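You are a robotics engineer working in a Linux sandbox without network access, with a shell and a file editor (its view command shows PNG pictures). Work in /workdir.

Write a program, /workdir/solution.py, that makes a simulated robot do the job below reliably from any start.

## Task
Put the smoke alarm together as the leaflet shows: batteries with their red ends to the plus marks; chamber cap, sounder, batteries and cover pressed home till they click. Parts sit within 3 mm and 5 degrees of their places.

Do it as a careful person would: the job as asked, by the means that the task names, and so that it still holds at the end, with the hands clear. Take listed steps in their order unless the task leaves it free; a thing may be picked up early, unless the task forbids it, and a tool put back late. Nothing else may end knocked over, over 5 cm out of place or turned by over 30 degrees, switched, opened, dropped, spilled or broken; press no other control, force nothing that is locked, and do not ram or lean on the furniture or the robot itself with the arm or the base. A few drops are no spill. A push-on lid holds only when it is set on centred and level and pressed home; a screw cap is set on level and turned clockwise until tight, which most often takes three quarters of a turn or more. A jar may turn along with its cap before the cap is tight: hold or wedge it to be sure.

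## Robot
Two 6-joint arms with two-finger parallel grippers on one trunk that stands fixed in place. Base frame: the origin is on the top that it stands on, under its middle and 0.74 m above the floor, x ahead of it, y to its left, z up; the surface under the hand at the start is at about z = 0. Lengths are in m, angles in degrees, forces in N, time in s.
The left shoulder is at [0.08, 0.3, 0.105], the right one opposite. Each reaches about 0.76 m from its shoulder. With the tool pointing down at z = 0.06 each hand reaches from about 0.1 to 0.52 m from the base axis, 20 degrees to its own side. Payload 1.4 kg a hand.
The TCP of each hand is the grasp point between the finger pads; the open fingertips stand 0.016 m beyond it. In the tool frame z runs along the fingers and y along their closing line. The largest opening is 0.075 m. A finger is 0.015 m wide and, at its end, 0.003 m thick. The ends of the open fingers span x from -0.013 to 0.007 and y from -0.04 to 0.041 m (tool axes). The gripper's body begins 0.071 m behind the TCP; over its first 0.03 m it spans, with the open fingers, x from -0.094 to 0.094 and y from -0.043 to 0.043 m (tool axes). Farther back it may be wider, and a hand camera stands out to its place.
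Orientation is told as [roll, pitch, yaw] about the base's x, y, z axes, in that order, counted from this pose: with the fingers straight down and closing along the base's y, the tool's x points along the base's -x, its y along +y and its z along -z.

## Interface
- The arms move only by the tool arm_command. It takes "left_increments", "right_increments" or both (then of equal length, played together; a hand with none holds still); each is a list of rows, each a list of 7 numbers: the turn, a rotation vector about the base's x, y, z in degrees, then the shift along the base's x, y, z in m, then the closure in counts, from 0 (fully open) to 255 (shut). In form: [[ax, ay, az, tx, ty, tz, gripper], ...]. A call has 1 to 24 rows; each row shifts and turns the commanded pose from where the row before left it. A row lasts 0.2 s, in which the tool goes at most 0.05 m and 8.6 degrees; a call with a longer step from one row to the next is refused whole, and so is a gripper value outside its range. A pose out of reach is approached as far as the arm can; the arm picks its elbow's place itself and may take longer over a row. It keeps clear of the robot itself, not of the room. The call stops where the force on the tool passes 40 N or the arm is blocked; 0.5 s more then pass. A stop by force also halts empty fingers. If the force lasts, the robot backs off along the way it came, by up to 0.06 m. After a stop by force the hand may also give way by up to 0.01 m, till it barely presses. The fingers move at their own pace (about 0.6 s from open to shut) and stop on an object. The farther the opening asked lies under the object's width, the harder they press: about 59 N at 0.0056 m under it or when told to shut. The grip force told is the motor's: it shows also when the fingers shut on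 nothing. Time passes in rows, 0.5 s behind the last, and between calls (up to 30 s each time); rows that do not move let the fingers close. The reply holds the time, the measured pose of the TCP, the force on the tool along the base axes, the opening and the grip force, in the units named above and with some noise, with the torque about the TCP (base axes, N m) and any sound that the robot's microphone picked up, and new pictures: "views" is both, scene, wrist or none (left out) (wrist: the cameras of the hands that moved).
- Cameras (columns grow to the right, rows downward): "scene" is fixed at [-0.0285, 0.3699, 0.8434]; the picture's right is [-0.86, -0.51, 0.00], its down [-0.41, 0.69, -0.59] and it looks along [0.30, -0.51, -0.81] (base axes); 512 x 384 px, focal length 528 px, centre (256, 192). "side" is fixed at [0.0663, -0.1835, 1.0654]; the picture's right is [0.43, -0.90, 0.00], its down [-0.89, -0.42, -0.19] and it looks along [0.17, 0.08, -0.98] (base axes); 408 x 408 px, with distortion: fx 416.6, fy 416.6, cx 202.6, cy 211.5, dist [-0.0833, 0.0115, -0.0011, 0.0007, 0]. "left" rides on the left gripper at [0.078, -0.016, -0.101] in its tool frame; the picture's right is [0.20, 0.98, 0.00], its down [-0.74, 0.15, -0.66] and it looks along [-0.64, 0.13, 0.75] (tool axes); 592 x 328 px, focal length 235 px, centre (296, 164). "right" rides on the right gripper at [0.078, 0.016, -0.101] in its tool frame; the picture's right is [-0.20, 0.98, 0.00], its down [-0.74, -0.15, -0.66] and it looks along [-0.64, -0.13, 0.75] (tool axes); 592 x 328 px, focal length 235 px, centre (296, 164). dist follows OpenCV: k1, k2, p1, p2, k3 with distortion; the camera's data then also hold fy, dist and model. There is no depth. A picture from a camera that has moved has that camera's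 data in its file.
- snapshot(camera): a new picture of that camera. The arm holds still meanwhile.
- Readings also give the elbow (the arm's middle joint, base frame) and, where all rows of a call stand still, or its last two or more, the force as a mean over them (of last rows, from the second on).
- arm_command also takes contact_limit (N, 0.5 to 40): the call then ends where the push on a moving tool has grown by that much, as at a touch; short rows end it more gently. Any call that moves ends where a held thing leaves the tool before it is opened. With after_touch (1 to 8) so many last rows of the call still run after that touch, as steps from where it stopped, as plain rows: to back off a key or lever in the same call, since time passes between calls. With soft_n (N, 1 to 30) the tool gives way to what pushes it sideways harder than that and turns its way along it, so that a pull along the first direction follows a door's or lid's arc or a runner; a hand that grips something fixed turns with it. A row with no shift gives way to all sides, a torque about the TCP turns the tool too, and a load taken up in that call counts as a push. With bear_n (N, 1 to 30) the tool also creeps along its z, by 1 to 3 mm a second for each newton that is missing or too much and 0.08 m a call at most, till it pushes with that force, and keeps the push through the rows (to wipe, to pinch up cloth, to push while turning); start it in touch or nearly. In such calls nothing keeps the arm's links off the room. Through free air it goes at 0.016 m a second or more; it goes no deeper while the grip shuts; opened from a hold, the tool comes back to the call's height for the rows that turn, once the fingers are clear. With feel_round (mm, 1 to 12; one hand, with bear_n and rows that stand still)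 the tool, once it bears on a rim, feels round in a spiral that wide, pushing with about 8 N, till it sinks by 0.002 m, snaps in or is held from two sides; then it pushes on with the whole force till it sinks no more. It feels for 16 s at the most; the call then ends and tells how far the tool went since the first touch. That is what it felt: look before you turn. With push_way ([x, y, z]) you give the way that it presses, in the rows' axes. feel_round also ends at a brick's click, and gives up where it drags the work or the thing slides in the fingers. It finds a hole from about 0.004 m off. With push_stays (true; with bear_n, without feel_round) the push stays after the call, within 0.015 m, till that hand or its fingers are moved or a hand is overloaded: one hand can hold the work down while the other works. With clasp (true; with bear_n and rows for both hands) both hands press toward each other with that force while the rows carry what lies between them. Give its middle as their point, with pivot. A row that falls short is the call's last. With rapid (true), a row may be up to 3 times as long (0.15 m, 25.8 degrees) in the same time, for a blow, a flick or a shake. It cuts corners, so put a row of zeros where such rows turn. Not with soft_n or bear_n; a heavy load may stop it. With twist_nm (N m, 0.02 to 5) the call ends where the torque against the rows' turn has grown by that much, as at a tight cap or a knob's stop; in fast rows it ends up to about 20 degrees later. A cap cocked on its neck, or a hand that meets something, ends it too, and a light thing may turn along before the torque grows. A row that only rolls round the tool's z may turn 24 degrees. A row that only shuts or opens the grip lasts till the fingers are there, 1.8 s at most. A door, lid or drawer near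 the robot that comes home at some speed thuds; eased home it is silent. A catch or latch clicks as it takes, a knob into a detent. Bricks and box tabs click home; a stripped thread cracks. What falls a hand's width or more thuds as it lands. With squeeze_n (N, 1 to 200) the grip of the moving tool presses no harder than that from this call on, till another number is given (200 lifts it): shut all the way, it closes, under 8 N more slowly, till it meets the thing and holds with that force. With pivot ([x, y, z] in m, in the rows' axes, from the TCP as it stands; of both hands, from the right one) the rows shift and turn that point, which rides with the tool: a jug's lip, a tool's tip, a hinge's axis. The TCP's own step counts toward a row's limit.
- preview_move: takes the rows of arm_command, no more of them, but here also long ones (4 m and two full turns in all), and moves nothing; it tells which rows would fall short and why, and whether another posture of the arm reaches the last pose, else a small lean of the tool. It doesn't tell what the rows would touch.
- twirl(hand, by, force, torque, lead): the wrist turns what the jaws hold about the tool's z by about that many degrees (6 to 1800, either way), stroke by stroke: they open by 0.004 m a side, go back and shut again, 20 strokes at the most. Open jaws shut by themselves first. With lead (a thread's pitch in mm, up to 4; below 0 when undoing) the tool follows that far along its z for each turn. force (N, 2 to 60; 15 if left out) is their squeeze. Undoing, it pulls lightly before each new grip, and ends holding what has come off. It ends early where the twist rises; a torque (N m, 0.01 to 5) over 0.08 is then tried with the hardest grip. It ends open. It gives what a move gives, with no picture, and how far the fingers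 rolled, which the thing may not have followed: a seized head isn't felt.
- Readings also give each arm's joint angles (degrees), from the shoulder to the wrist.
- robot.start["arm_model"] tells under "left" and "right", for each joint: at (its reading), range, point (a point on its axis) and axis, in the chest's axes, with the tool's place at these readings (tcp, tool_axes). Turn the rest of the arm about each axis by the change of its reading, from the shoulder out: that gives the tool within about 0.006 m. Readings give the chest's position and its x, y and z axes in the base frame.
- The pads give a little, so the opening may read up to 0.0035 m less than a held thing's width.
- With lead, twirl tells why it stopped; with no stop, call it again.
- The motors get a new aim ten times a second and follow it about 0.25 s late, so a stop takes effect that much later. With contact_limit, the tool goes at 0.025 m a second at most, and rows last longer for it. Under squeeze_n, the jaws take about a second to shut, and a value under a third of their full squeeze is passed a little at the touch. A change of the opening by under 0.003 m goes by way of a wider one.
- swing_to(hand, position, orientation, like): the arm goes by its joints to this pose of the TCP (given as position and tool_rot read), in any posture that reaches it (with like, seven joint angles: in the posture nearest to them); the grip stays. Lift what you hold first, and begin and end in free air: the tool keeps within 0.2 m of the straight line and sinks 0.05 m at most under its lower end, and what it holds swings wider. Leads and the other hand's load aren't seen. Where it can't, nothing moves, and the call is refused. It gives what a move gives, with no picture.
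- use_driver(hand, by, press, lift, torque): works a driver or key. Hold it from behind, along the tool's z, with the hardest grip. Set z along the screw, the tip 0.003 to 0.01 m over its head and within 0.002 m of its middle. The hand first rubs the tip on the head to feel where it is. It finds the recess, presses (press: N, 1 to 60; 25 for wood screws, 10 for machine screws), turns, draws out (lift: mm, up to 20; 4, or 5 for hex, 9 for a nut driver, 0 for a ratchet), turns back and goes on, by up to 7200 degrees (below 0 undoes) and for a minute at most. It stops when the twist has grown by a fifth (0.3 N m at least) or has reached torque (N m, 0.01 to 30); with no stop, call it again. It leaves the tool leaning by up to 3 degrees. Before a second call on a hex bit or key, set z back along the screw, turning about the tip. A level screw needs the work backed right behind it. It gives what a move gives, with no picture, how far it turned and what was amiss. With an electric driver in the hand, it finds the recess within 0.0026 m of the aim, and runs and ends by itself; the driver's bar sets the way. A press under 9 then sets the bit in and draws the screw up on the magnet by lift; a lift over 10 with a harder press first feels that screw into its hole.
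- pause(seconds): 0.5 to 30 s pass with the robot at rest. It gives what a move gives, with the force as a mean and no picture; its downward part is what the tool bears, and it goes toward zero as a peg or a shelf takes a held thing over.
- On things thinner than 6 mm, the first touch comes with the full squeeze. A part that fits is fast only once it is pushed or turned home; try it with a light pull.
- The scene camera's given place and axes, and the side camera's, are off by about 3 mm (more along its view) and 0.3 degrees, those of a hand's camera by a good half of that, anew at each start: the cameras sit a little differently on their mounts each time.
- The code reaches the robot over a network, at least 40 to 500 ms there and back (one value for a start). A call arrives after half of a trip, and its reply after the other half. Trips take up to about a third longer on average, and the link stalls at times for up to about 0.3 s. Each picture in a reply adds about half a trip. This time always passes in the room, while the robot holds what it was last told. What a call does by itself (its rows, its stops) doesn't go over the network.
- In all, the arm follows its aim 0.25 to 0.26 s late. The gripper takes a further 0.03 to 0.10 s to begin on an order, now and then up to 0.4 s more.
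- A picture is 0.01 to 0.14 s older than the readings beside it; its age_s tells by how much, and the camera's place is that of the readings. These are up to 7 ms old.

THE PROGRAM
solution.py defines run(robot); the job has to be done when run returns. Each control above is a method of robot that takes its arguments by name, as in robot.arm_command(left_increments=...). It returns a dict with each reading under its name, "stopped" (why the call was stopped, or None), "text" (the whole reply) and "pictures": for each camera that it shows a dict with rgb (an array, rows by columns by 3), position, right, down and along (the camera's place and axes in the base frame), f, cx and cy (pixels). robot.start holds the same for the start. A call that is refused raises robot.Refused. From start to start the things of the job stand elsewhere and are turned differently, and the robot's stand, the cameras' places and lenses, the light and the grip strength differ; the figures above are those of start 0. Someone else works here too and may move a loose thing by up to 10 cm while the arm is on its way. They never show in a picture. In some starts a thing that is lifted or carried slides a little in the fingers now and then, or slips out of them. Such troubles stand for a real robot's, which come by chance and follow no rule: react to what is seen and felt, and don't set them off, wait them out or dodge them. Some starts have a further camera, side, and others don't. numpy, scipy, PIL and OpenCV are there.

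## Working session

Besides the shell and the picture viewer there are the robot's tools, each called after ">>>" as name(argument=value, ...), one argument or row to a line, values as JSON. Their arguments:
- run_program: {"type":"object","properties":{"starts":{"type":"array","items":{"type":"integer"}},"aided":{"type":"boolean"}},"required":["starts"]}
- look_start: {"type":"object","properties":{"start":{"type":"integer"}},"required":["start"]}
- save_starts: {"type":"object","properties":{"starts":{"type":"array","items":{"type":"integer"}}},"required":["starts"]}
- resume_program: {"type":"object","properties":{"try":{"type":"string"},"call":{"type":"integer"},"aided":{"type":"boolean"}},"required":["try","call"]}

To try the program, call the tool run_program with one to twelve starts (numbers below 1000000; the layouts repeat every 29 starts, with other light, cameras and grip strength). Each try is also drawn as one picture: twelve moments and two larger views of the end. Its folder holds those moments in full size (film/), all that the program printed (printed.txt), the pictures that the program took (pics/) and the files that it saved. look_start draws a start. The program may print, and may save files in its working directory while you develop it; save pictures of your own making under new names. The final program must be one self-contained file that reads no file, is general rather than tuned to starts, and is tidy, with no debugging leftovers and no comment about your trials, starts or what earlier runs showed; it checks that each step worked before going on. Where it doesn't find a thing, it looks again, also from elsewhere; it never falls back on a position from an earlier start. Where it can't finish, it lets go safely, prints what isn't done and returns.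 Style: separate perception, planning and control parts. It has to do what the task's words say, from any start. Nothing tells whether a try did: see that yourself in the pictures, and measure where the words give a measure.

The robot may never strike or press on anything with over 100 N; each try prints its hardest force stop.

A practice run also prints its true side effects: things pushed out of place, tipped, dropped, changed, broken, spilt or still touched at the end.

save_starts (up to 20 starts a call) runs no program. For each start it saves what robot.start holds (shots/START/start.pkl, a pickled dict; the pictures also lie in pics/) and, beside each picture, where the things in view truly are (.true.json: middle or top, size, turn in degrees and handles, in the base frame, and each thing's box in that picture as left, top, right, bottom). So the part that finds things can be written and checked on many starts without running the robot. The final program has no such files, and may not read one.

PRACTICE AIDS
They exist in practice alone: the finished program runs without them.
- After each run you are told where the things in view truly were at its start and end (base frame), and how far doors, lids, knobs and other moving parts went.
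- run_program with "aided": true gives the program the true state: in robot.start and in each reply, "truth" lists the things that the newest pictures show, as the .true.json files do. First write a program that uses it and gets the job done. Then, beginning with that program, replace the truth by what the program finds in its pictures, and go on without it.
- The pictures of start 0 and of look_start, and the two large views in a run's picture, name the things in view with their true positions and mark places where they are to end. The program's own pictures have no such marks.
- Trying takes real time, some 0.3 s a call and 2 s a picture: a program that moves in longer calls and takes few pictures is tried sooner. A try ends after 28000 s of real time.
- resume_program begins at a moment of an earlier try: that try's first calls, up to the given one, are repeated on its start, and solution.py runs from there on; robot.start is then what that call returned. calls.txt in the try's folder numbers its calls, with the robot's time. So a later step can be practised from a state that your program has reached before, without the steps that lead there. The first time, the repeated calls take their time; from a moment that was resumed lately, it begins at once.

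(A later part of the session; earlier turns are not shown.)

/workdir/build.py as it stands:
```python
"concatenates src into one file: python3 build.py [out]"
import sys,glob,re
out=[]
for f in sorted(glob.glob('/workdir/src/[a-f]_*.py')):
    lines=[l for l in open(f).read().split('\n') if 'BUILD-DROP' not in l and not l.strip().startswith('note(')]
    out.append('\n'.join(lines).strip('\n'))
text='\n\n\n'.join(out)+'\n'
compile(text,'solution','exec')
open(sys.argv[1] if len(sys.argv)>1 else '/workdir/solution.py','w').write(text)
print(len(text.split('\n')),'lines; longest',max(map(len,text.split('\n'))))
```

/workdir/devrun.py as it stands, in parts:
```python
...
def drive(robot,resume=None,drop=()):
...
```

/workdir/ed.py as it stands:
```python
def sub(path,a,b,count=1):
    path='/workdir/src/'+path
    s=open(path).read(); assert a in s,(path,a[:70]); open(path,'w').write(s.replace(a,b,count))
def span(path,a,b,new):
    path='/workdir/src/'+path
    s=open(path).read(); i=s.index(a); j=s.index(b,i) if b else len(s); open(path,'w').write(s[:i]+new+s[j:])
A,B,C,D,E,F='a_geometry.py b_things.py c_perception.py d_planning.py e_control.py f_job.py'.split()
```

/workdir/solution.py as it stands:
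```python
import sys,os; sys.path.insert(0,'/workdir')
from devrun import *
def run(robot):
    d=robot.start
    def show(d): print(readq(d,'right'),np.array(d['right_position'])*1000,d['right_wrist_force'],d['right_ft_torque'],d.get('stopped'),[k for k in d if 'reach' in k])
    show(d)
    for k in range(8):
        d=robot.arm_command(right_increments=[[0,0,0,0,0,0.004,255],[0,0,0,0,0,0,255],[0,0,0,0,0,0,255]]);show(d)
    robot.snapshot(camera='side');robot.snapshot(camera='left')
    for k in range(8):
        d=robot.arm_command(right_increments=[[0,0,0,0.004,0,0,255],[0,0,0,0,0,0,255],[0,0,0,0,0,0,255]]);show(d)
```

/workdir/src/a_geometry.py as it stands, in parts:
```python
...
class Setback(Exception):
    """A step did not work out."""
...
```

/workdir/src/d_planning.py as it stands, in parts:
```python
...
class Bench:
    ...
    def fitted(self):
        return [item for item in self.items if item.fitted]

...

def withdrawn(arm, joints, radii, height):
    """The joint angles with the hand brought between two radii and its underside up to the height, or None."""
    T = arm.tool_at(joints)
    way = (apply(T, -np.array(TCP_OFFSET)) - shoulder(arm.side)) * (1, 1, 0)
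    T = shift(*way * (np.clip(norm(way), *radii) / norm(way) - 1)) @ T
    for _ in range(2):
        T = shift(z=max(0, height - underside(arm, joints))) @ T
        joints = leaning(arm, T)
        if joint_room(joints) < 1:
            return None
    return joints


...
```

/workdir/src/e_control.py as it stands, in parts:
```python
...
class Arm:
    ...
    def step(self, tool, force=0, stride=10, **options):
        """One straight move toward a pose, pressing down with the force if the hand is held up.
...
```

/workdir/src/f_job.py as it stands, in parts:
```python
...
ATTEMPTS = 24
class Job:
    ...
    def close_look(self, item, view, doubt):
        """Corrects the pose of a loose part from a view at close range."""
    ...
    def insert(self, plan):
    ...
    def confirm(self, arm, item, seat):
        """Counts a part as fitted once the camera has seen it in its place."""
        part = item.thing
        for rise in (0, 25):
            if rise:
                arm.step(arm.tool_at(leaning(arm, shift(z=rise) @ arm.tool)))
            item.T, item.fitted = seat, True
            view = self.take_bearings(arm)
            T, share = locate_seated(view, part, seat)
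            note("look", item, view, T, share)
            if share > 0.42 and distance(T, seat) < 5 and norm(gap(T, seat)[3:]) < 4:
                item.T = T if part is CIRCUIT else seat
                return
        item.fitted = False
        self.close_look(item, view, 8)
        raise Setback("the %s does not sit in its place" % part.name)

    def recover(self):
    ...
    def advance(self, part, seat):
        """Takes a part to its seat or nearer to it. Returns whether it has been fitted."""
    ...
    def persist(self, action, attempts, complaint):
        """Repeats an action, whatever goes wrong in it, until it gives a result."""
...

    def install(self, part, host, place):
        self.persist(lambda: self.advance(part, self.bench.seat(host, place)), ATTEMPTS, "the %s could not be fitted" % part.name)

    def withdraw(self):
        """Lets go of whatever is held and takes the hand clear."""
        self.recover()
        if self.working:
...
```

```bash
cd /workdir; python3 - <<'EOF'
from ed import *
span(F,'    def install','    def withdraw','''    def install(self, part, host, place):
        count, seat = len(self.bench.fitted()), self.bench.seat(host, place)
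        self.persist(lambda: len(self.bench.fitted()) > count or self.advance(part, seat),
                     ATTEMPTS, "the %s could not be fitted" % part.name)

''')
sub(F,'''"""Counts a part as fitted once the camera has seen it in its place."""''','''"""Counts a part as fitted if the camera shows it in its place, or if it has clicked and does not show out of place."""''')
sub(F,'''        item.fitted = False
        self.close_look(item, view, 8)
        raise Setback("the %s does not sit in its place" % part.name)
''','''        if share > 0.42 or not part.clicks:
            item.fitted = False
            self.close_look(item, view, 8)
            raise Setback("the %s does not sit in its place" % part.name)
''')
EOF
(python3 t8.py 0 1 2 3 4 5 6 7 8 9 10 11 12 13 14 > tmp/o0.txt & python3 t8.py 15 16 17 18 19 20 21 22 23 24 25 26 27 28 > tmp/o1.txt; wait); cat tmp/o0.txt tmp/o1.txt
```

```text
Traceback (most recent call last):
  File "/workdir/t8.py", line 44, in <module>
    for s in sys.argv[1:]: dry(int(s))
                           ~~~^^^^^^^^
  File "/workdir/t8.py", line 32, in dry
    a.opening=p.opening;go(b,a,leaning(a,shift(z=CRUISE+4-p.grip.tips[Z])@p.start@p.grip.T))
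                        ~~^^^^^^^^^^^^^^^^^^^^^^^^^^^^^^^^^^^^^^^^^^^^^^^^^^^^^^^^^^^^^^^^^^
  File "/workdir/t8.py", line 17, in go
    if next(plan_routes(b,a,q,14,[]),None) is None: raise Setback('no route')
       ~~~~^^^^^^^^^^^^^^^^^^^^^^^^^^^^^^^
  File "/workdir/src/d_planning.py", line 236, in plan_routes
    for drift in drifts(bench, arm):
                 ~~~~~~^^^^^^^^^^^^
  File "/workdir/src/d_planning.py", line 170, in drifts
    paths = leaning(arm, pose(position=steps[:, None] * np.linspace(0, 1, 6)[:, None]) @ arm.tool)
  File "/workdir/src/d_planning.py", line 144, in leaning
    joints = np.where(short[..., None], arm.solve(nudged(tools, np.concatenate([0 * across, -lean * across], -1))), joints)
                                                  ~~~~~~^^^^^^^^^^^^^^^^^^^^^^^^^^^^^^^^^^^^^^^^^^^^^^^^^^^^^^^^^
  File "/workdir/src/a_geometry.py", line 68, in nudged
    spin = Rotation.from_rotvec(step[..., 3:], degrees=True).as_matrix()
           ~~~~~~~~~~~~~~~~~~~~^^^^^^^^^^^^^^^^^^^^^^^^^^^^^
  File "scipy/spatial/transform/_rotation.pyx", line 1280, in scipy.spatial.transform._rotation.Rotation.from_rotvec
ValueError: Expected `rot_vec` to have shape (3,) or (N, 3), got (25, 6, 3)
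Traceback (most recent call last):
  File "/workdir/t8.py", line 44, in <module>
    for s in sys.argv[1:]: dry(int(s))
                           ~~~^^^^^^^^
  File "/workdir/t8.py", line 32, in dry
    a.opening=p.opening;go(b,a,leaning(a,shift(z=CRUISE+4-p.grip.tips[Z])@p.start@p.grip.T))
                        ~~^^^^^^^^^^^^^^^^^^^^^^^^^^^^^^^^^^^^^^^^^^^^^^^^^^^^^^^^^^^^^^^^^^
  File "/workdir/t8.py", line 17, in go
    if next(plan_routes(b,a,q,14,[]),None) is None: raise Setback('no route')
       ~~~~^^^^^^^^^^^^^^^^^^^^^^^^^^^^^^^
  File "/workdir/src/d_planning.py", line 236, in plan_routes
    for drift in drifts(bench, arm):
                 ~~~~~~^^^^^^^^^^^^
  File "/workdir/src/d_planning.py", line 170, in drifts
    paths = leaning(arm, pose(position=steps[:, None] * np.linspace(0, 1, 6)[:, None]) @ arm.tool)
  File "/workdir/src/d_planning.py", line 144, in leaning
    joints = np.where(short[..., None], arm.solve(nudged(tools, np.concatenate([0 * across, -lean * across], -1))), joints)
                                                  ~~~~~~^^^^^^^^^^^^^^^^^^^^^^^^^^^^^^^^^^^^^^^^^^^^^^^^^^^^^^^^^
  File "/workdir/src/a_geometry.py", line 68, in nudged
    spin = Rotation.from_rotvec(step[..., 3:], degrees=True).as_matrix()
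           ~~~~~~~~~~~~~~~~~~~~^^^^^^^^^^^^^^^^^^^^^^^^^^^^^
  File "scipy/spatial/transform/_rotation.pyx", line 1280, in scipy.spatial.transform._rotation.Rotation.from_rotvec
ValueError: Expected `rot_vec` to have shape (3,) or (N, 3), got (25, 6, 3)
```

```bash
cd /workdir; python3 - <<'EOF'
from ed import *
sub(A,'''    spin = Rotation.from_rotvec(step[..., 3:], degrees=True).as_matrix()
''','''    spin = Rotation.from_rotvec(step[..., 3:].reshape(-1, 3), degrees=True).as_matrix().reshape(step.shape[:-1] + (3, 3))
''')
EOF
(python3 t8.py 0 1 2 3 4 5 6 7 8 9 10 11 12 13 14 > tmp/o0.txt & python3 t8.py 15 16 17 18 19 20 21 22 23 24 25 26 27 28 > tmp/o1.txt; wait); cat tmp/o0.txt tmp/o1.txt
```

```text
0 right 6s boa:21 scr:16 cap:18 sou:18 plu:18 bat:11 bat:17 cov:12
1 right 12s boa:18 scr:16 cap:17 sou:17 plu>RELAY-left:22 plu:21 bat:17 bat>RELAY-right:20 bat:16 cov:21
2 right 9s boa:19 scr:17 cap>RELAY-left:22 cap:18 sou:19 plu>RELAY-left:22 plu:22 bat:10 bat:16 cov:22
3 right 10s boa:20 scr:17 cap:14 sou:18 plu:17 bat:17 bat:9 cov:16
4 right 8s boa:16 scr:18 cap:17 sou:14 plu:20 bat:17 bat:17 cov:21
5 left 10s boa:20 scr:18 cap:18 sou:18 plu:21 bat:16 bat>RELAY-left:23 bat:18 cov:15
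6 left 6s boa:19 scr:18 cap:15 sou:18 plu:21 bat:10 bat:19 cov>RELAY-right:22 cov:21
7 left 12s boa:20 scr:18 cap:10 sou:18 plu:21 bat>RELAY-left:20 bat:18 bat:11 cov>RELAY-right:22 cov:21
8 right 19s boa>RELAY-left:20 boa:19 scr:12 cap:17 sou:19 plu>RELAY-left:22 plu:22 bat:15 bat:16 cov:22
9 right 11s boa:16 scr>RELAY-left:22 scr:18 cap:13 sou:19 plu>RELAY-left:22 plu:21 bat:16 bat>RELAY-right:25 bat:16 cov:21
10 left 6s boa:21 scr:18 cap:18 sou:15 plu:21 bat:15 bat:18 cov:16
11 right 7s boa:16 scr:18 cap:18 sou>RELAY-left:22 sou:19 plu:21 bat:18 bat:17 cov:20
12 right 8s boa:19 scr>RELAY-right:12 scr:18 cap:18 sou:18 plu:22 bat:17 bat:17 cov:22
13 right 6s boa:14 scr:17 cap>RELAY-left:22 cap:18 sou:19 plu:21 bat:16 bat:13 cov:22
14 right 6s boa:21 scr:17 cap:18 sou:19 plu:21 bat:14 bat:8 cov:21
15 right 19s boa>RELAY-left:22 boa:20 scr:18 cap:18 sou>RELAY-left:22 sou:19 plu:13 bat:17 bat>RELAY-right:24 bat:16 cov:22
16 right 18s boa>RELAY-left:13 boa:21 scr:18 cap:18 sou>RELAY-left:22 sou:19 plu:21 bat:17 bat:17 cov:21
17 right 22s boa:10 scr:17 cap>RELAY-left:22 cap:18 sou:19 plu:20 bat:17 bat>RELAY-right:0 bat:17 cov:17
18 right 32s boa>RELAY-left:22 boa:20 scr:18 cap:13 sou:17 plu:12 bat:17 bat>RELAY-right:19 bat:17 cov:22
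19 right 20s boa>RELAY-left:18 boa:21 scr:15 cap:15 sou:19 plu:21 bat>RELAY-right:18 bat:16 bat:17 cov:22
20 left 5s boa:22 scr:18 cap:18 sou:18 plu:21 bat:18 bat:16 cov:18
21 right 23s boa>RELAY-left:19 boa:21 scr>RELAY-left:22 scr:18 cap>RELAY-left:22 cap:18 sou:18 plu:21 bat:17 bat>RELAY-right:25 bat:16 cov:21
22 right 6s boa:20 scr:18 cap:18 sou>RELAY-left:22 sou:19 plu:21 bat:16 bat:17 cov:22
23 right 25s boa>RELAY-right:21 boa:21 scr:11 cap:18 sou:19 plu:21 bat:16 bat:18 cov:21
24 right 11s boa:19 scr:15 cap>RELAY-left:22 cap:18 sou:15 plu:15 bat>RELAY-right:22 bat:16 bat>RELAY-right:24 bat:16 cov:22
25 right 5s boa:15 scr:15 cap:18 sou:19 plu:21 bat:18 bat:18 cov:21
26 left 10s boa:21 scr:18 cap:18 sou:18 plu:20 bat:18 bat>RELAY-right:22 bat:19 cov:16
27 right 22s boa:21 scr:13 cap:17 sou:19 plu:20 bat:17 bat>RELAY-right:17 bat:17 cov:22
28 right 6s boa:21 scr:14 cap:17 sou>RELAY-left:22 sou:19 plu:21 bat:17 bat:10 cov:22
```

```bash
cd /workdir; cat > tmp/dev_solution.py <<'EOF'
import sys,os; sys.path.insert(0,'/workdir')
from devrun import *
import f_job
def run(robot):
    s=int(os.getcwd().split('start')[-1])
    if 200<=s<300: f_job.find_base=lambda views: None
    drive(robot,None,('side',) if 100<=s<200 else ())
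EOF
cp tmp/dev_solution.py solution.py
```

```text
(no output)
```

>>> run_program(
  starts=[23,52,41,70,117,75,205,210],
  aided=true,
)

```text
start 23: the program ran to its end; ended at 474 s after 288 calls; force stops 0; side effects: none; picture: runs/029_start23/film.png
truly, at the start (base frame, m): circuit board middle [0.064, -0.152, 0.013], turned -73.0 degrees; insect screen middle [0.464, 0.055, 0.005], turned 71.0 degrees; red test plunger middle [0.1, 0.056, 0.022], turned 21.0 degrees; chamber cap middle [0.314, -0.085, 0.006], turned 51.0 degrees; sounder middle [0.301, 0.055, 0.008], turned -112.0 degrees; blue battery middle [0.182, -0.091, 0.007], turned -170.0 degrees; blue battery middle [0.141, -0.52, 0.007], turned -115.0 degrees; alarm cover middle [0.298, -0.62, 0.027], turned -118.0 degrees; leaflet middle [0.585, -0.225, 0.133], turned -82.0 degrees; battery rest middle [0.265, -0.425, 0.006], turned -90.0 degrees
truly, at the end (base frame, m): circuit board middle [0.321, -0.241, 0.043], turned -90.0 degrees; insect screen middle [0.322, -0.273, 0.042], turned -32.0 degrees; red test plunger middle [0.321, -0.241, 0.058], turned 1.0 degrees; chamber cap middle [0.321, -0.273, 0.053], turned 22.0 degrees; sounder middle [0.321, -0.209, 0.04], turned -142.0 degrees; blue battery middle [0.364, -0.24, 0.037], turned -90.0 degrees; alarm cover middle [0.32, -0.24, 0.049], turned 2.0 degrees; battery rest middle [0.265, -0.425, 0.006], turned -90.0 degrees; leaflet middle [0.585, -0.225, 0.133], turned -82.0 degrees

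start 52: the program ran to its end; ended at 502 s after 313 calls; force stops 1, the hardest at 40 N; side effects: none; picture: runs/029_start52/film.png
truly, at the start (base frame, m): circuit board middle [0.064, -0.152, 0.013], turned -73.0 degrees; insect screen middle [0.464, 0.055, 0.005], turned 71.0 degrees; red test plunger middle [0.1, 0.056, 0.022], turned 21.0 degrees; chamber cap middle [0.314, -0.085, 0.006], turned 51.0 degrees; sounder middle [0.301, 0.055, 0.008], turned -112.0 degrees; blue battery middle [0.182, -0.091, 0.007], turned -170.0 degrees; blue battery middle [0.141, -0.52, 0.007], turned -115.0 degrees; alarm cover middle [0.298, -0.62, 0.027], turned -118.0 degrees; leaflet middle [0.585, -0.225, 0.133], turned -82.0 degrees; battery rest middle [0.265, -0.425, 0.006], turned -90.0 degrees
truly, at the end (base frame, m): circuit board middle [0.321, -0.241, 0.043], turned -90.0 degrees; insect screen middle [0.321, -0.273, 0.042], turned 12.0 degrees; red test plunger middle [0.32, -0.241, 0.058], turned 1.0 degrees; chamber cap middle [0.321, -0.273, 0.053], turned 22.0 degrees; sounder middle [0.321, -0.209, 0.04], turned -142.0 degrees; blue battery middle [0.364, -0.24, 0.037], turned -91.0 degrees; alarm cover middle [0.32, -0.24, 0.049], turned -13.0 degrees; battery rest middle [0.265, -0.425, 0.006], turned -90.0 degrees; leaflet middle [0.585, -0.225, 0.133], turned -82.0 degrees
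Setback: the right hand met something.

start 41: the program ran to its end; ended at 495 s after 327 calls; force stops 0; side effects: none; picture: runs/029_start41/film.png
truly, at the start (base frame, m): circuit board middle [0.189, 0.034, 0.013], turned -156.0 degrees; insect screen middle [0.046, -0.175, 0.005], turned -90.0 degrees; red test plunger middle [0.101, -0.063, 0.022], turned 109.0 degrees; chamber cap middle [0.329, 0.036, 0.006], turned -162.0 degrees; sounder middle [0.082, 0.09, 0.008], turned 163.0 degrees; blue battery middle [0.242, -0.445, 0.007], turned 151.0 degrees; blue battery middle [0.304, -0.337, 0.007], turned -52.0 degrees; alarm cover middle [0.296, -0.591, 0.027], turned 160.0 degrees; leaflet middle [0.519, -0.107, 0.133], turned -88.0 degrees; battery rest middle [0.165, -0.375, 0.006], turned -90.0 degrees
truly, at the end (base frame, m): circuit board middle [0.221, -0.19, 0.043], turned -90.0 degrees; insect screen middle [0.221, -0.222, 0.042], turned -104.0 degrees; red test plunger middle [0.221, -0.19, 0.058], turned 109.0 degrees; chamber cap middle [0.221, -0.222, 0.053], turned 167.0 degrees; sounder middle [0.221, -0.158, 0.04], turned 44.0 degrees; blue battery middle [0.176, -0.19, 0.037], turned -90.0 degrees; blue battery middle [0.264, -0.19, 0.038], turned -90.0 degrees; alarm cover middle [0.22, -0.19, 0.049], turned -94.0 degrees; battery rest middle [0.165, -0.375, 0.006], turned -90.0 degrees; leaflet middle [0.519, -0.107, 0.133], turned -88.0 degrees

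start 70: the program ran to its end; ended at 495 s after 307 calls; force stops 0; side effects: none; picture: runs/029_start70/film.png
truly, at the start (base frame, m): circuit board middle [0.189, 0.034, 0.013], turned -156.0 degrees; insect screen middle [0.046, -0.175, 0.005], turned -90.0 degrees; red test plunger middle [0.101, -0.063, 0.022], turned 109.0 degrees; chamber cap middle [0.329, 0.036, 0.006], turned -162.0 degrees; sounder middle [0.082, 0.09, 0.008], turned 163.0 degrees; blue battery middle [0.242, -0.445, 0.007], turned 151.0 degrees; blue battery middle [0.304, -0.337, 0.007], turned -52.0 degrees; alarm cover middle [0.296, -0.591, 0.027], turned 160.0 degrees; leaflet middle [0.519, -0.107, 0.133], turned -88.0 degrees; battery rest middle [0.165, -0.375, 0.006], turned -90.0 degrees
truly, at the end (base frame, m): circuit board middle [0.221, -0.191, 0.043], turned -90.0 degrees; red test plunger middle [0.22, -0.191, 0.058], turned 111.0 degrees; chamber cap middle [0.221, -0.223, 0.053], turned 168.0 degrees; sounder middle [0.221, -0.159, 0.04], turned 43.0 degrees; blue battery middle [0.176, -0.19, 0.037], turned -90.0 degrees; alarm cover middle [0.22, -0.19, 0.049], turned -94.0 degrees; battery rest middle [0.165, -0.375, 0.006], turned -90.0 degrees; leaflet middle [0.519, -0.107, 0.133], turned -88.0 degrees
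Setback: the sounder is not where it was.

start 117: the program ran to its end; ended at 618 s after 372 calls; force stops 0; side effects: none; picture: runs/029_start117/film.png
truly, at the start (base frame, m): circuit board middle [0.107, 0.13, 0.013], turned -162.0 degrees; insect screen middle [0.387, 0.087, 0.005], turned 6.0 degrees; red test plunger middle [0.335, 0.31, 0.022], turned -160.0 degrees; chamber cap middle [0.291, 0.112, 0.006], turned -147.0 degrees; sounder middle [0.081, -0.018, 0.008], turned 119.0 degrees; blue battery middle [0.438, -0.081, 0.007], turned -172.0 degrees; blue battery middle [0.135, -0.186, 0.007], turned 51.0 degrees; alarm cover middle [0.494, -0.33, 0.027], turned -163.0 degrees; battery rest middle [0.265, -0.275, 0.006], turned -90.0 degrees; leaflet middle [0.617, -0.011, 0.133], turned -90.0 degrees
truly, at the end (base frame, m): circuit board middle [0.321, -0.091, 0.043], turned -90.0 degrees; insect screen middle [0.322, -0.122, 0.042], turned 143.0 degrees; red test plunger middle [0.32, -0.091, 0.058], turned 150.0 degrees; chamber cap middle [0.321, -0.123, 0.053], turned -87.0 degrees; sounder middle [0.321, -0.059, 0.04], turned -166.0 degrees; blue battery middle [0.364, -0.09, 0.037], turned -90.0 degrees; blue battery middle [0.276, -0.09, 0.037], turned -91.0 degrees; alarm cover middle [0.32, -0.09, 0.049], turned 168.0 degrees; battery rest middle [0.265, -0.275, 0.006], turned -90.0 degrees

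start 75: the program ran to its end; ended at 634 s after 393 calls; force stops 0; side effects: none; picture: runs/029_start75/film.png
truly, at the start (base frame, m): circuit board middle [0.239, 0.163, 0.013], turned 124.0 degrees; insect screen middle [0.444, -0.072, 0.005], turned 49.0 degrees; red test plunger middle [0.392, -0.004, 0.022], turned -136.0 degrees; chamber cap middle [0.379, 0.238, 0.006], turned -56.0 degrees; sounder middle [0.308, -0.013, 0.008], turned -71.0 degrees; blue battery middle [0.133, -0.308, 0.007], turned 94.0 degrees; blue battery middle [0.162, -0.134, 0.007], turned 124.0 degrees; alarm cover middle [0.531, -0.474, 0.027], turned -123.0 degrees; battery rest middle [0.265, -0.375, 0.006], turned -90.0 degrees; leaflet middle [0.604, -0.141, 0.133], turned -86.0 degrees
truly, at the end (base frame, m): circuit board middle [0.321, -0.19, 0.043], turned -90.0 degrees; insect screen middle [0.321, -0.222, 0.042], turned 34.0 degrees; red test plunger middle [0.32, -0.19, 0.058], turned -107.0 degrees; chamber cap middle [0.321, -0.222, 0.053], turned -177.0 degrees; sounder middle [0.321, -0.158, 0.04], turned -86.0 degrees; blue battery middle [0.276, -0.19, 0.037], turned -91.0 degrees; blue battery middle [0.364, -0.19, 0.038], turned -90.0 degrees; alarm cover middle [0.32, -0.19, 0.049], turned -153.0 degrees; battery rest middle [0.265, -0.375, 0.006], turned -90.0 degrees

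start 205: the program ran to its end; ended at 607 s after 377 calls; force stops 0; side effects: none; picture: runs/029_start205/film.png
truly, at the start (base frame, m): circuit board middle [0.188, 0.152, 0.013], turned -26.0 degrees; insect screen middle [0.375, 0.058, 0.005], turned -43.0 degrees; red test plunger middle [0.276, 0.25, 0.022], turned -104.0 degrees; chamber cap middle [0.374, 0.156, 0.006], turned 153.0 degrees; sounder middle [0.121, 0.054, 0.008], turned -96.0 degrees; blue battery middle [0.35, -0.262, 0.007], turned 56.0 degrees; blue battery middle [0.126, -0.054, 0.007], turned 177.0 degrees; alarm cover middle [0.362, -0.42, 0.027], turned 162.0 degrees; battery rest middle [0.265, -0.275, 0.006], turned -90.0 degrees; leaflet middle [0.56, -0.079, 0.133], turned -92.0 degrees
truly, at the end (base frame, m): circuit board middle [0.321, -0.091, 0.043], turned -90.0 degrees; insect screen middle [0.321, -0.123, 0.042], turned -104.0 degrees; red test plunger middle [0.32, -0.091, 0.058], turned -165.0 degrees; chamber cap middle [0.321, -0.123, 0.053], turned -176.0 degrees; sounder middle [0.321, -0.059, 0.04], turned -142.0 degrees; blue battery middle [0.364, -0.09, 0.037], turned -90.0 degrees; blue battery middle [0.276, -0.09, 0.037], turned -90.0 degrees; alarm cover middle [0.32, -0.09, 0.049], turned -122.0 degrees; battery rest middle [0.265, -0.275, 0.006], turned -90.0 degrees

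start 210: the program ran to its end; ended at 705 s after 392 calls; force stops 0; side effects: none; picture: runs/029_start210/film.png
truly, at the start (base frame, m): circuit board middle [0.379, 0.615, 0.013], turned -34.0 degrees; insect screen middle [0.345, 0.469, 0.005], turned 16.0 degrees; red test plunger middle [0.208, 0.338, 0.022], turned 128.0 degrees; chamber cap middle [0.57, 0.414, 0.006], turned -90.0 degrees; sounder middle [0.313, 0.402, 0.008], turned -141.0 degrees; blue battery middle [0.098, -0.005, 0.007], turned -140.0 degrees; blue battery middle [0.135, 0.174, 0.007], turned 112.0 degrees; alarm cover middle [0.438, -0.205, 0.027], turned 128.0 degrees; battery rest middle [0.265, 0.025, 0.006], turned -90.0 degrees
truly, at the end (base frame, m): circuit board middle [0.32, 0.21, 0.043], turned -90.0 degrees; insect screen middle [0.32, 0.178, 0.042], turned -60.0 degrees; red test plunger middle [0.319, 0.21, 0.058], turned 7.0 degrees; chamber cap middle [0.32, 0.178, 0.053], turned 59.0 degrees; sounder middle [0.319, 0.242, 0.04], turned -128.0 degrees; blue battery middle [0.364, 0.21, 0.037], turned -90.0 degrees; alarm cover middle [0.32, 0.21, 0.049], turned 68.0 degrees; battery rest middle [0.265, 0.025, 0.006], turned -90.0 degrees; white pizza box lid flap middle [0.21, -0.682, 0.002], turned to 0.0 degrees (shut 90.0, open 0.0)
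truly, parts that move: white pizza box lid flap turns from 90 (shut) to 0 (open) degrees: 0 at the start, 0 to 0 on the way, 0 at the end
```

```bash
cd /workdir; grep -B12 -A22 "Setback" runs/029_start52/dev.txt | cut -c1-230; for s in 23 52 41 70 117 75 205 210; do grep -E "calibrated|stock first|barred|END" runs/029_start$s/dev.txt | cut -c1-250; done
```

```text
47  hold [ 0.02  0.01 -0.15 -0.05 -0.11  0.  ] 0.85 at [-28.06  15.17  18.3 ] open 29.8 true [-0. -2. 43.] yaw -90.0 tilt 0
47  bearings [ 0.62 -0.18  0.22  0.05  0.13 -0.04]
47    seated [-0.33 -0.33 -0.3   0.22  0.33  0.24] F [1.6 1.  2.1]
50  bearings [-0.02 -0.01 -0.47 -0.31  0.31  0.02]
50 look circuit board [-0.27 -0.04 -0.41 -0.04  0.14  0.46] 0.89 true [-0. -2. 43.] yaw -90.0 tilt 0
checkpoint 50
===== insect screen
50 t=98 cpu=25 PLAN right insect screen final from [146. 297.   0.] to [  0. -32.  37.] merit 11.6 open 62 tips [0. 0. 2.] cost 6.0
54 stock hover screen:8(t0.8,d4) cap:5(t0.9,d5) sounder:3(t0.8,d12) plunger:2(t0.9,d11) battery:4/0(t0.9,d18) battery:2/0(t0.8,d12) cover:2(t0.9,d18) rest:?(t0.8,d5) leaflet:1
54 look insect screen [-0.34 -0.13  1.6   0.24 -0.08  0.  ] 0.98 
56 look insect screen [-0.89 -0.81 -0.21  0.14  0.02  0.  ] 0.99 
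   ! 57 arm_command stopped in row 3 (right hand): the force on the tool passed its limit at 40 N (the readings are from after the stop); the commanded pose is now the measured one ['stopped in row 3 (right hand): the force on the
57 Setback: the right hand met something 
58 t=116 cpu=28 PLAN right insect screen final from [146. 301.   1.] to [  0. -32.  37.] merit 10.4 open 62 tips [0. 0. 2.] cost 6.0
61 stock hover screen:8(t0.8,d4) cap:5(t0.9,d5) sounder:3(t0.8,d12) plunger:2(t0.9,d11) battery:4/0(t0.9,d18) battery:2/0(t0.8,d12) cover:2(t0.9,d18) rest:?(t0.8,d5) leaflet:5
61 look insect screen [-1.5  -0.24  2.    0.26 -0.09 -0.  ] 0.98 
63 look insect screen [-0.68 -0.57 -1.23  0.04 -0.1  -0.  ] 0.98 
65 look insect screen [ 0.48 -1.75  1.36  0.02  0.05  0.  ] 0.98 
74  hold [ 0.   -0.35  0.09 -0.01  0.07  0.  ] 0.98 at [ 3.74 -0.32 16.01] open 36.6 true [146.6 294.7  29. ] yaw 71.0 tilt 1
78  hold [ 0.16  0.02 -0.15 -0.08 -0.51  0.  ] 0.76 at [ 3.9  -0.3  15.86] open 36.6 true [ -2.1 -34.   73. ] yaw 12.0 tilt 0
78  bearings [-2.56 -0.87  0.77  0.05  0.13  0.02]
80  hold [-0.05 -0.04  0.03 -0.04  0.36  0.  ] 0.82 at [ 3.85 -0.35 15.89] open 36.6 true [  0.9 -35.   63. ] yaw 12.0 tilt 1
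80  bearings [ 0.32  0.19  0.01 -0.    0.08  0.01]
82    lower [ 0.39 -0.37 19.38  0.1  -0.27  0.01] F [2.  1.1 3. ]
83    lower [-0.41  1.25 18.19 -0.03 -0.    0.21] F [-0.9 -0.3  2. ]
84    lower [-0.35  0.87 17.69  0.04  0.07  0.  ] F [-0.9  0.2  4.4]
85    lower [-2.8   0.67 14.11  0.19  0.34 -0.13] F [ 0.4 -0.1  1.5]
86    lower [ 0.06  0.08 11.53  0.26  0.27 -0.3 ] F [0.  1.5 1.3]
87    lower [ 0.01 -0.13  9.43  0.31 -0.07 -0.29] F [1.9 1.6 0.9]
88    lower [-0.14  0.04  6.64  0.31 -0.07 -0.29] F [-0.4  0.2  2.2]
89    lower [-0.13  0.6   4.26  0.32  0.07 -0.23] F [-1.3  0.4  0.6]
90    lower [-0.39  0.18  1.97  0.31  0.07 -0.43] F [-1.3  0.8  4.1]
91  hold [ 0.11  0.   -0.31  0.04 -1.13 -0.  ] 0.34 at [ 3.96 -0.35 15.58] open 36.6 true [  0.9 -34.   42. ] yaw 11.0 tilt 0
91  bearings None
91    seated [-0.39  0.27  1.97  0.31  0.07 -0.43] F [-0.6  0.5  3. ]
17 calibrated right [-0.01  0.05  1.24 -0.8  -0.07 -1.4   1.6   0.88  5.11 -0.31 -0.23] [ 320.39 -238.91] -0.008641079294314688
17 stock first board:1/1(t0.7,d14) screen:4(t0.8,d9) cap:5(t0.8,d5) sounder:3(t0.8,d7) plunger:0(t0.8,d12) battery:6/-1(t0.8,d14) battery:0/-1(t0.8,d12) cover:5(t0.9,d14) rest:2(t0.8,d5) leaflet:0
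END calls 288 t 474.0 cpu 59.934355981
17 calibrated right [-0.01  0.25  1.18 -0.68 -0.14 -1.42  1.76  0.6   5.61 -0.29 -0.33] [ 320.01 -238.97] 0.11297430811290263
17 stock first board:4/1(t0.7,d12) screen:3(t0.8,d9) cap:5(t0.9,d5) sounder:3(t0.8,d12) plunger:2(t0.9,d11) battery:4/0(t0.9,d18) battery:2/0(t0.8,d12) cover:2(t0.9,d18) rest:1(t0.8,d5) leaflet:1
END calls 313 t 501.9 cpu 64.820253629
18 calibrated right [-0.01 -0.42 -0.39  3.33 -0.44 -1.68 12.42 -0.1  -4.88 -0.35 -0.15] [ 219.43 -189.57] 0.6995432907301071
18 stock first board:4/-1(t0.8,d7) screen:1(t0.6,d16) cap:5(t0.8,d7) sounder:None plunger:4(t0.9,d5) battery:4/0(t0.9,d6) battery:3/-4(t0.8,d5) cover:1(t0.9,d14) rest:2(t0.8,d14) leaflet:8
END calls 327 t 494.4 cpu 62.265511909
18 calibrated right [-0.07  0.58 -1.34  3.75 -0.21 -1.21 10.22  0.62 -7.61 -0.   -0.39] [ 219.64 -188.25] 0.29237889708131026
18 stock first board:4/0(t0.8,d6) screen:2(t0.7,d13) cap:7(t0.8,d9) sounder:1(t0.7,d11) plunger:14(t0.9,d5) battery:4/0(t0.8,d6) battery:1/0(t0.9,d5) cover:2(t0.6,d13) rest:2(t0.8,d13) leaflet:4
END calls 307 t 494.4 cpu 62.924765696
16 calibrated right [ 0.01  0.18  0.62 -0.94 -0.35  0.21 -1.36 -1.35  2.42 -0.41 -0.52] [319.79 -89.6 ] 0.21278572978841934
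16 stock first board:1/0(t0.8,d14) screen:4(t0.7,d10) cap:3(t0.8,d6) sounder:1(t0.8,d12) plunger:1(t0.5,d19) battery:6/-17(t0.7,d6) battery:0/-2(t0.6,d4) cover:2(t0.9,d8) rest:2(t0.8,d11) leaflet:1
165 calibrated left [-0.22 -0.53  0.92  0.28  0.65  8.55  2.34  4.41  0.46  0.75 -0.54] [319.79 -89.6 ] 0.2127677638467901
END calls 372 t 617.3 cpu 66.938449039
17 calibrated right [-0.09  0.23  1.37  1.98 -1.42 -0.25 13.45 -3.36  3.45 -0.05 -0.3 ] [ 319.95 -189.73] 0.01089654590729529
17 stock first board:1/-2(t0.7,d10) screen:2(t0.7,d6) cap:1(t0.5,d10) sounder:2(t0.8,d6) plunger:1(t0.9,d10) battery:2/-2(t0.8,d14) battery:1/2(t0.8,d4) cover:1(t0.6,d9) rest:0(t0.8,d5) leaflet:1
33 calibrated left [ -0.46   0.3    0.48  -3.97  -1.38   1.62 -15.54   4.45   4.02   0.5   -0.58] [ 319.95 -189.73] 0.010883461898266021
END calls 393 t 633.5 cpu 104.986083005
23 calibrated right [-0.01  0.6   0.73  0.58 -1.35 -1.31  5.23 -2.88  3.51 -0.33 -0.7 ] [318.92 -90.1 ] 0.2901425817682969
23 stock first board:1/0(t0.7,d7) screen:111(t0.5,d12) cap:None sounder:5(t0.7,d11) plunger:14(t0.3,d9) battery:0/1(t0.8,d5) battery:6/1(t0.8,d12) cover:1(t0.9,d12) rest:1(t0.8,d12) leaflet:0
68 calibrated left [ 0.48  0.16  0.87  0.96  1.   -3.47  4.97 -2.72  0.23  0.01 -0.67] [318.92 -90.1 ] 0.29012798238717113
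END calls 377 t 606.7 cpu 72.937218682
26 calibrated left [-0.04 -0.82  0.61 -2.66 -2.79 -2.35 -8.71  6.18  5.22  0.68  0.66] [319.44 210.89] -0.6751549101018898
26 stock first board:6/-1(t0.7,d24) screen:4(t0.5,d7) cap:7(t0.7,d10) sounder:5(t0.8,d5) plunger:4(t0.8,d17) battery:4/3(t0.5,d14) battery:2/0(t0.7,d12) cover:4(t0.9,d12) rest:4(t0.8,d5) leaflet:4
264 calibrated right [ 0.98  0.64  0.89 -1.53  2.94  0.58 -4.25  2.76  6.94 -0.19 -0.24] [319.44 210.89] -0.6751422603668806
END calls 392 t 704.1 cpu 93.780001165
```

View /workdir/runs/029_start210/film.png

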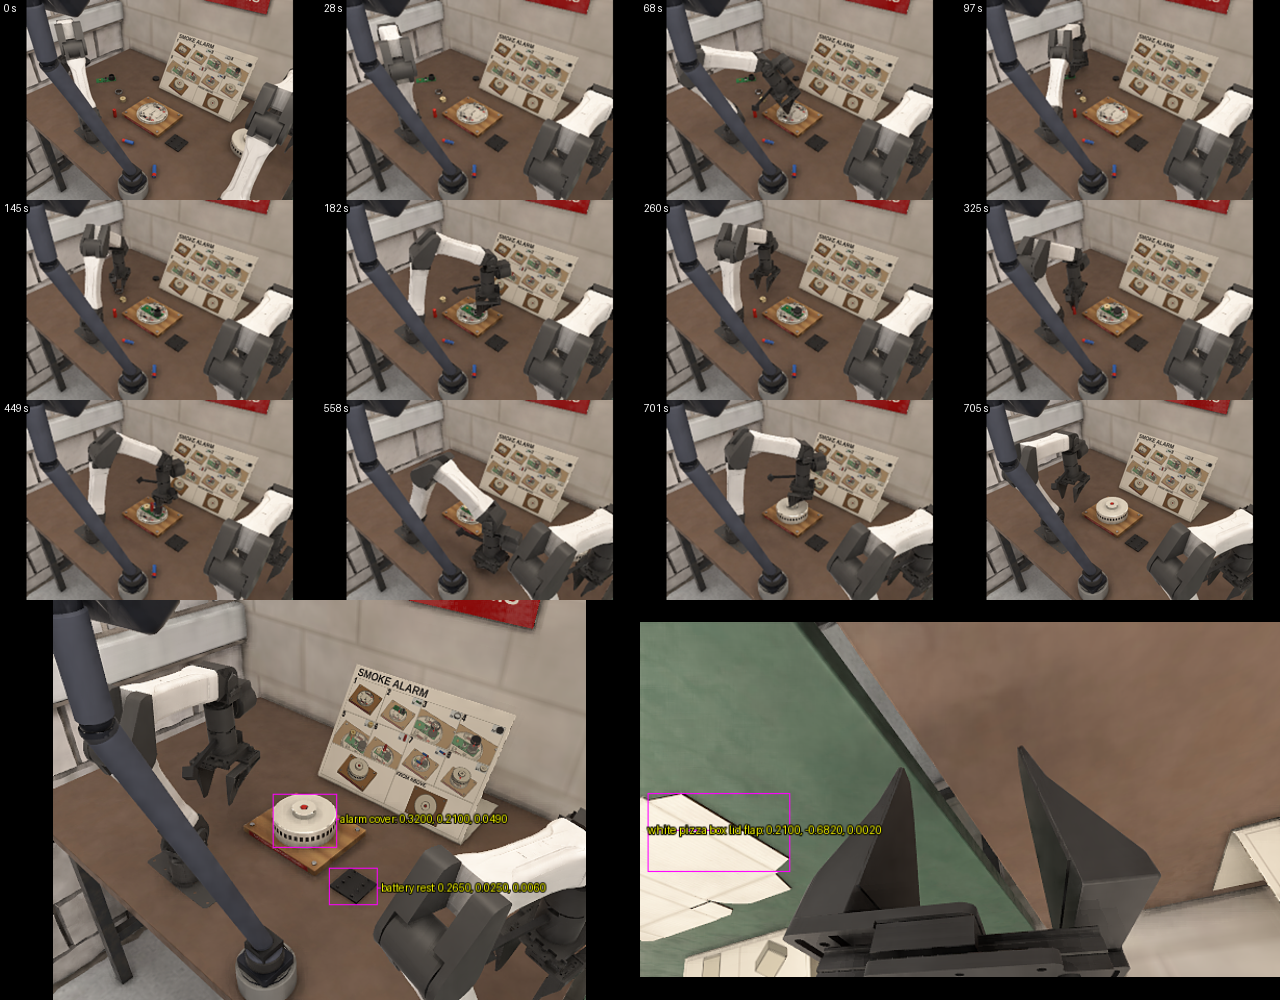

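```bash
cd /workdir; python3 build.py; grep -n "note\|BUILD" solution.py | head
```

```text
1987 lines; longest 143
```

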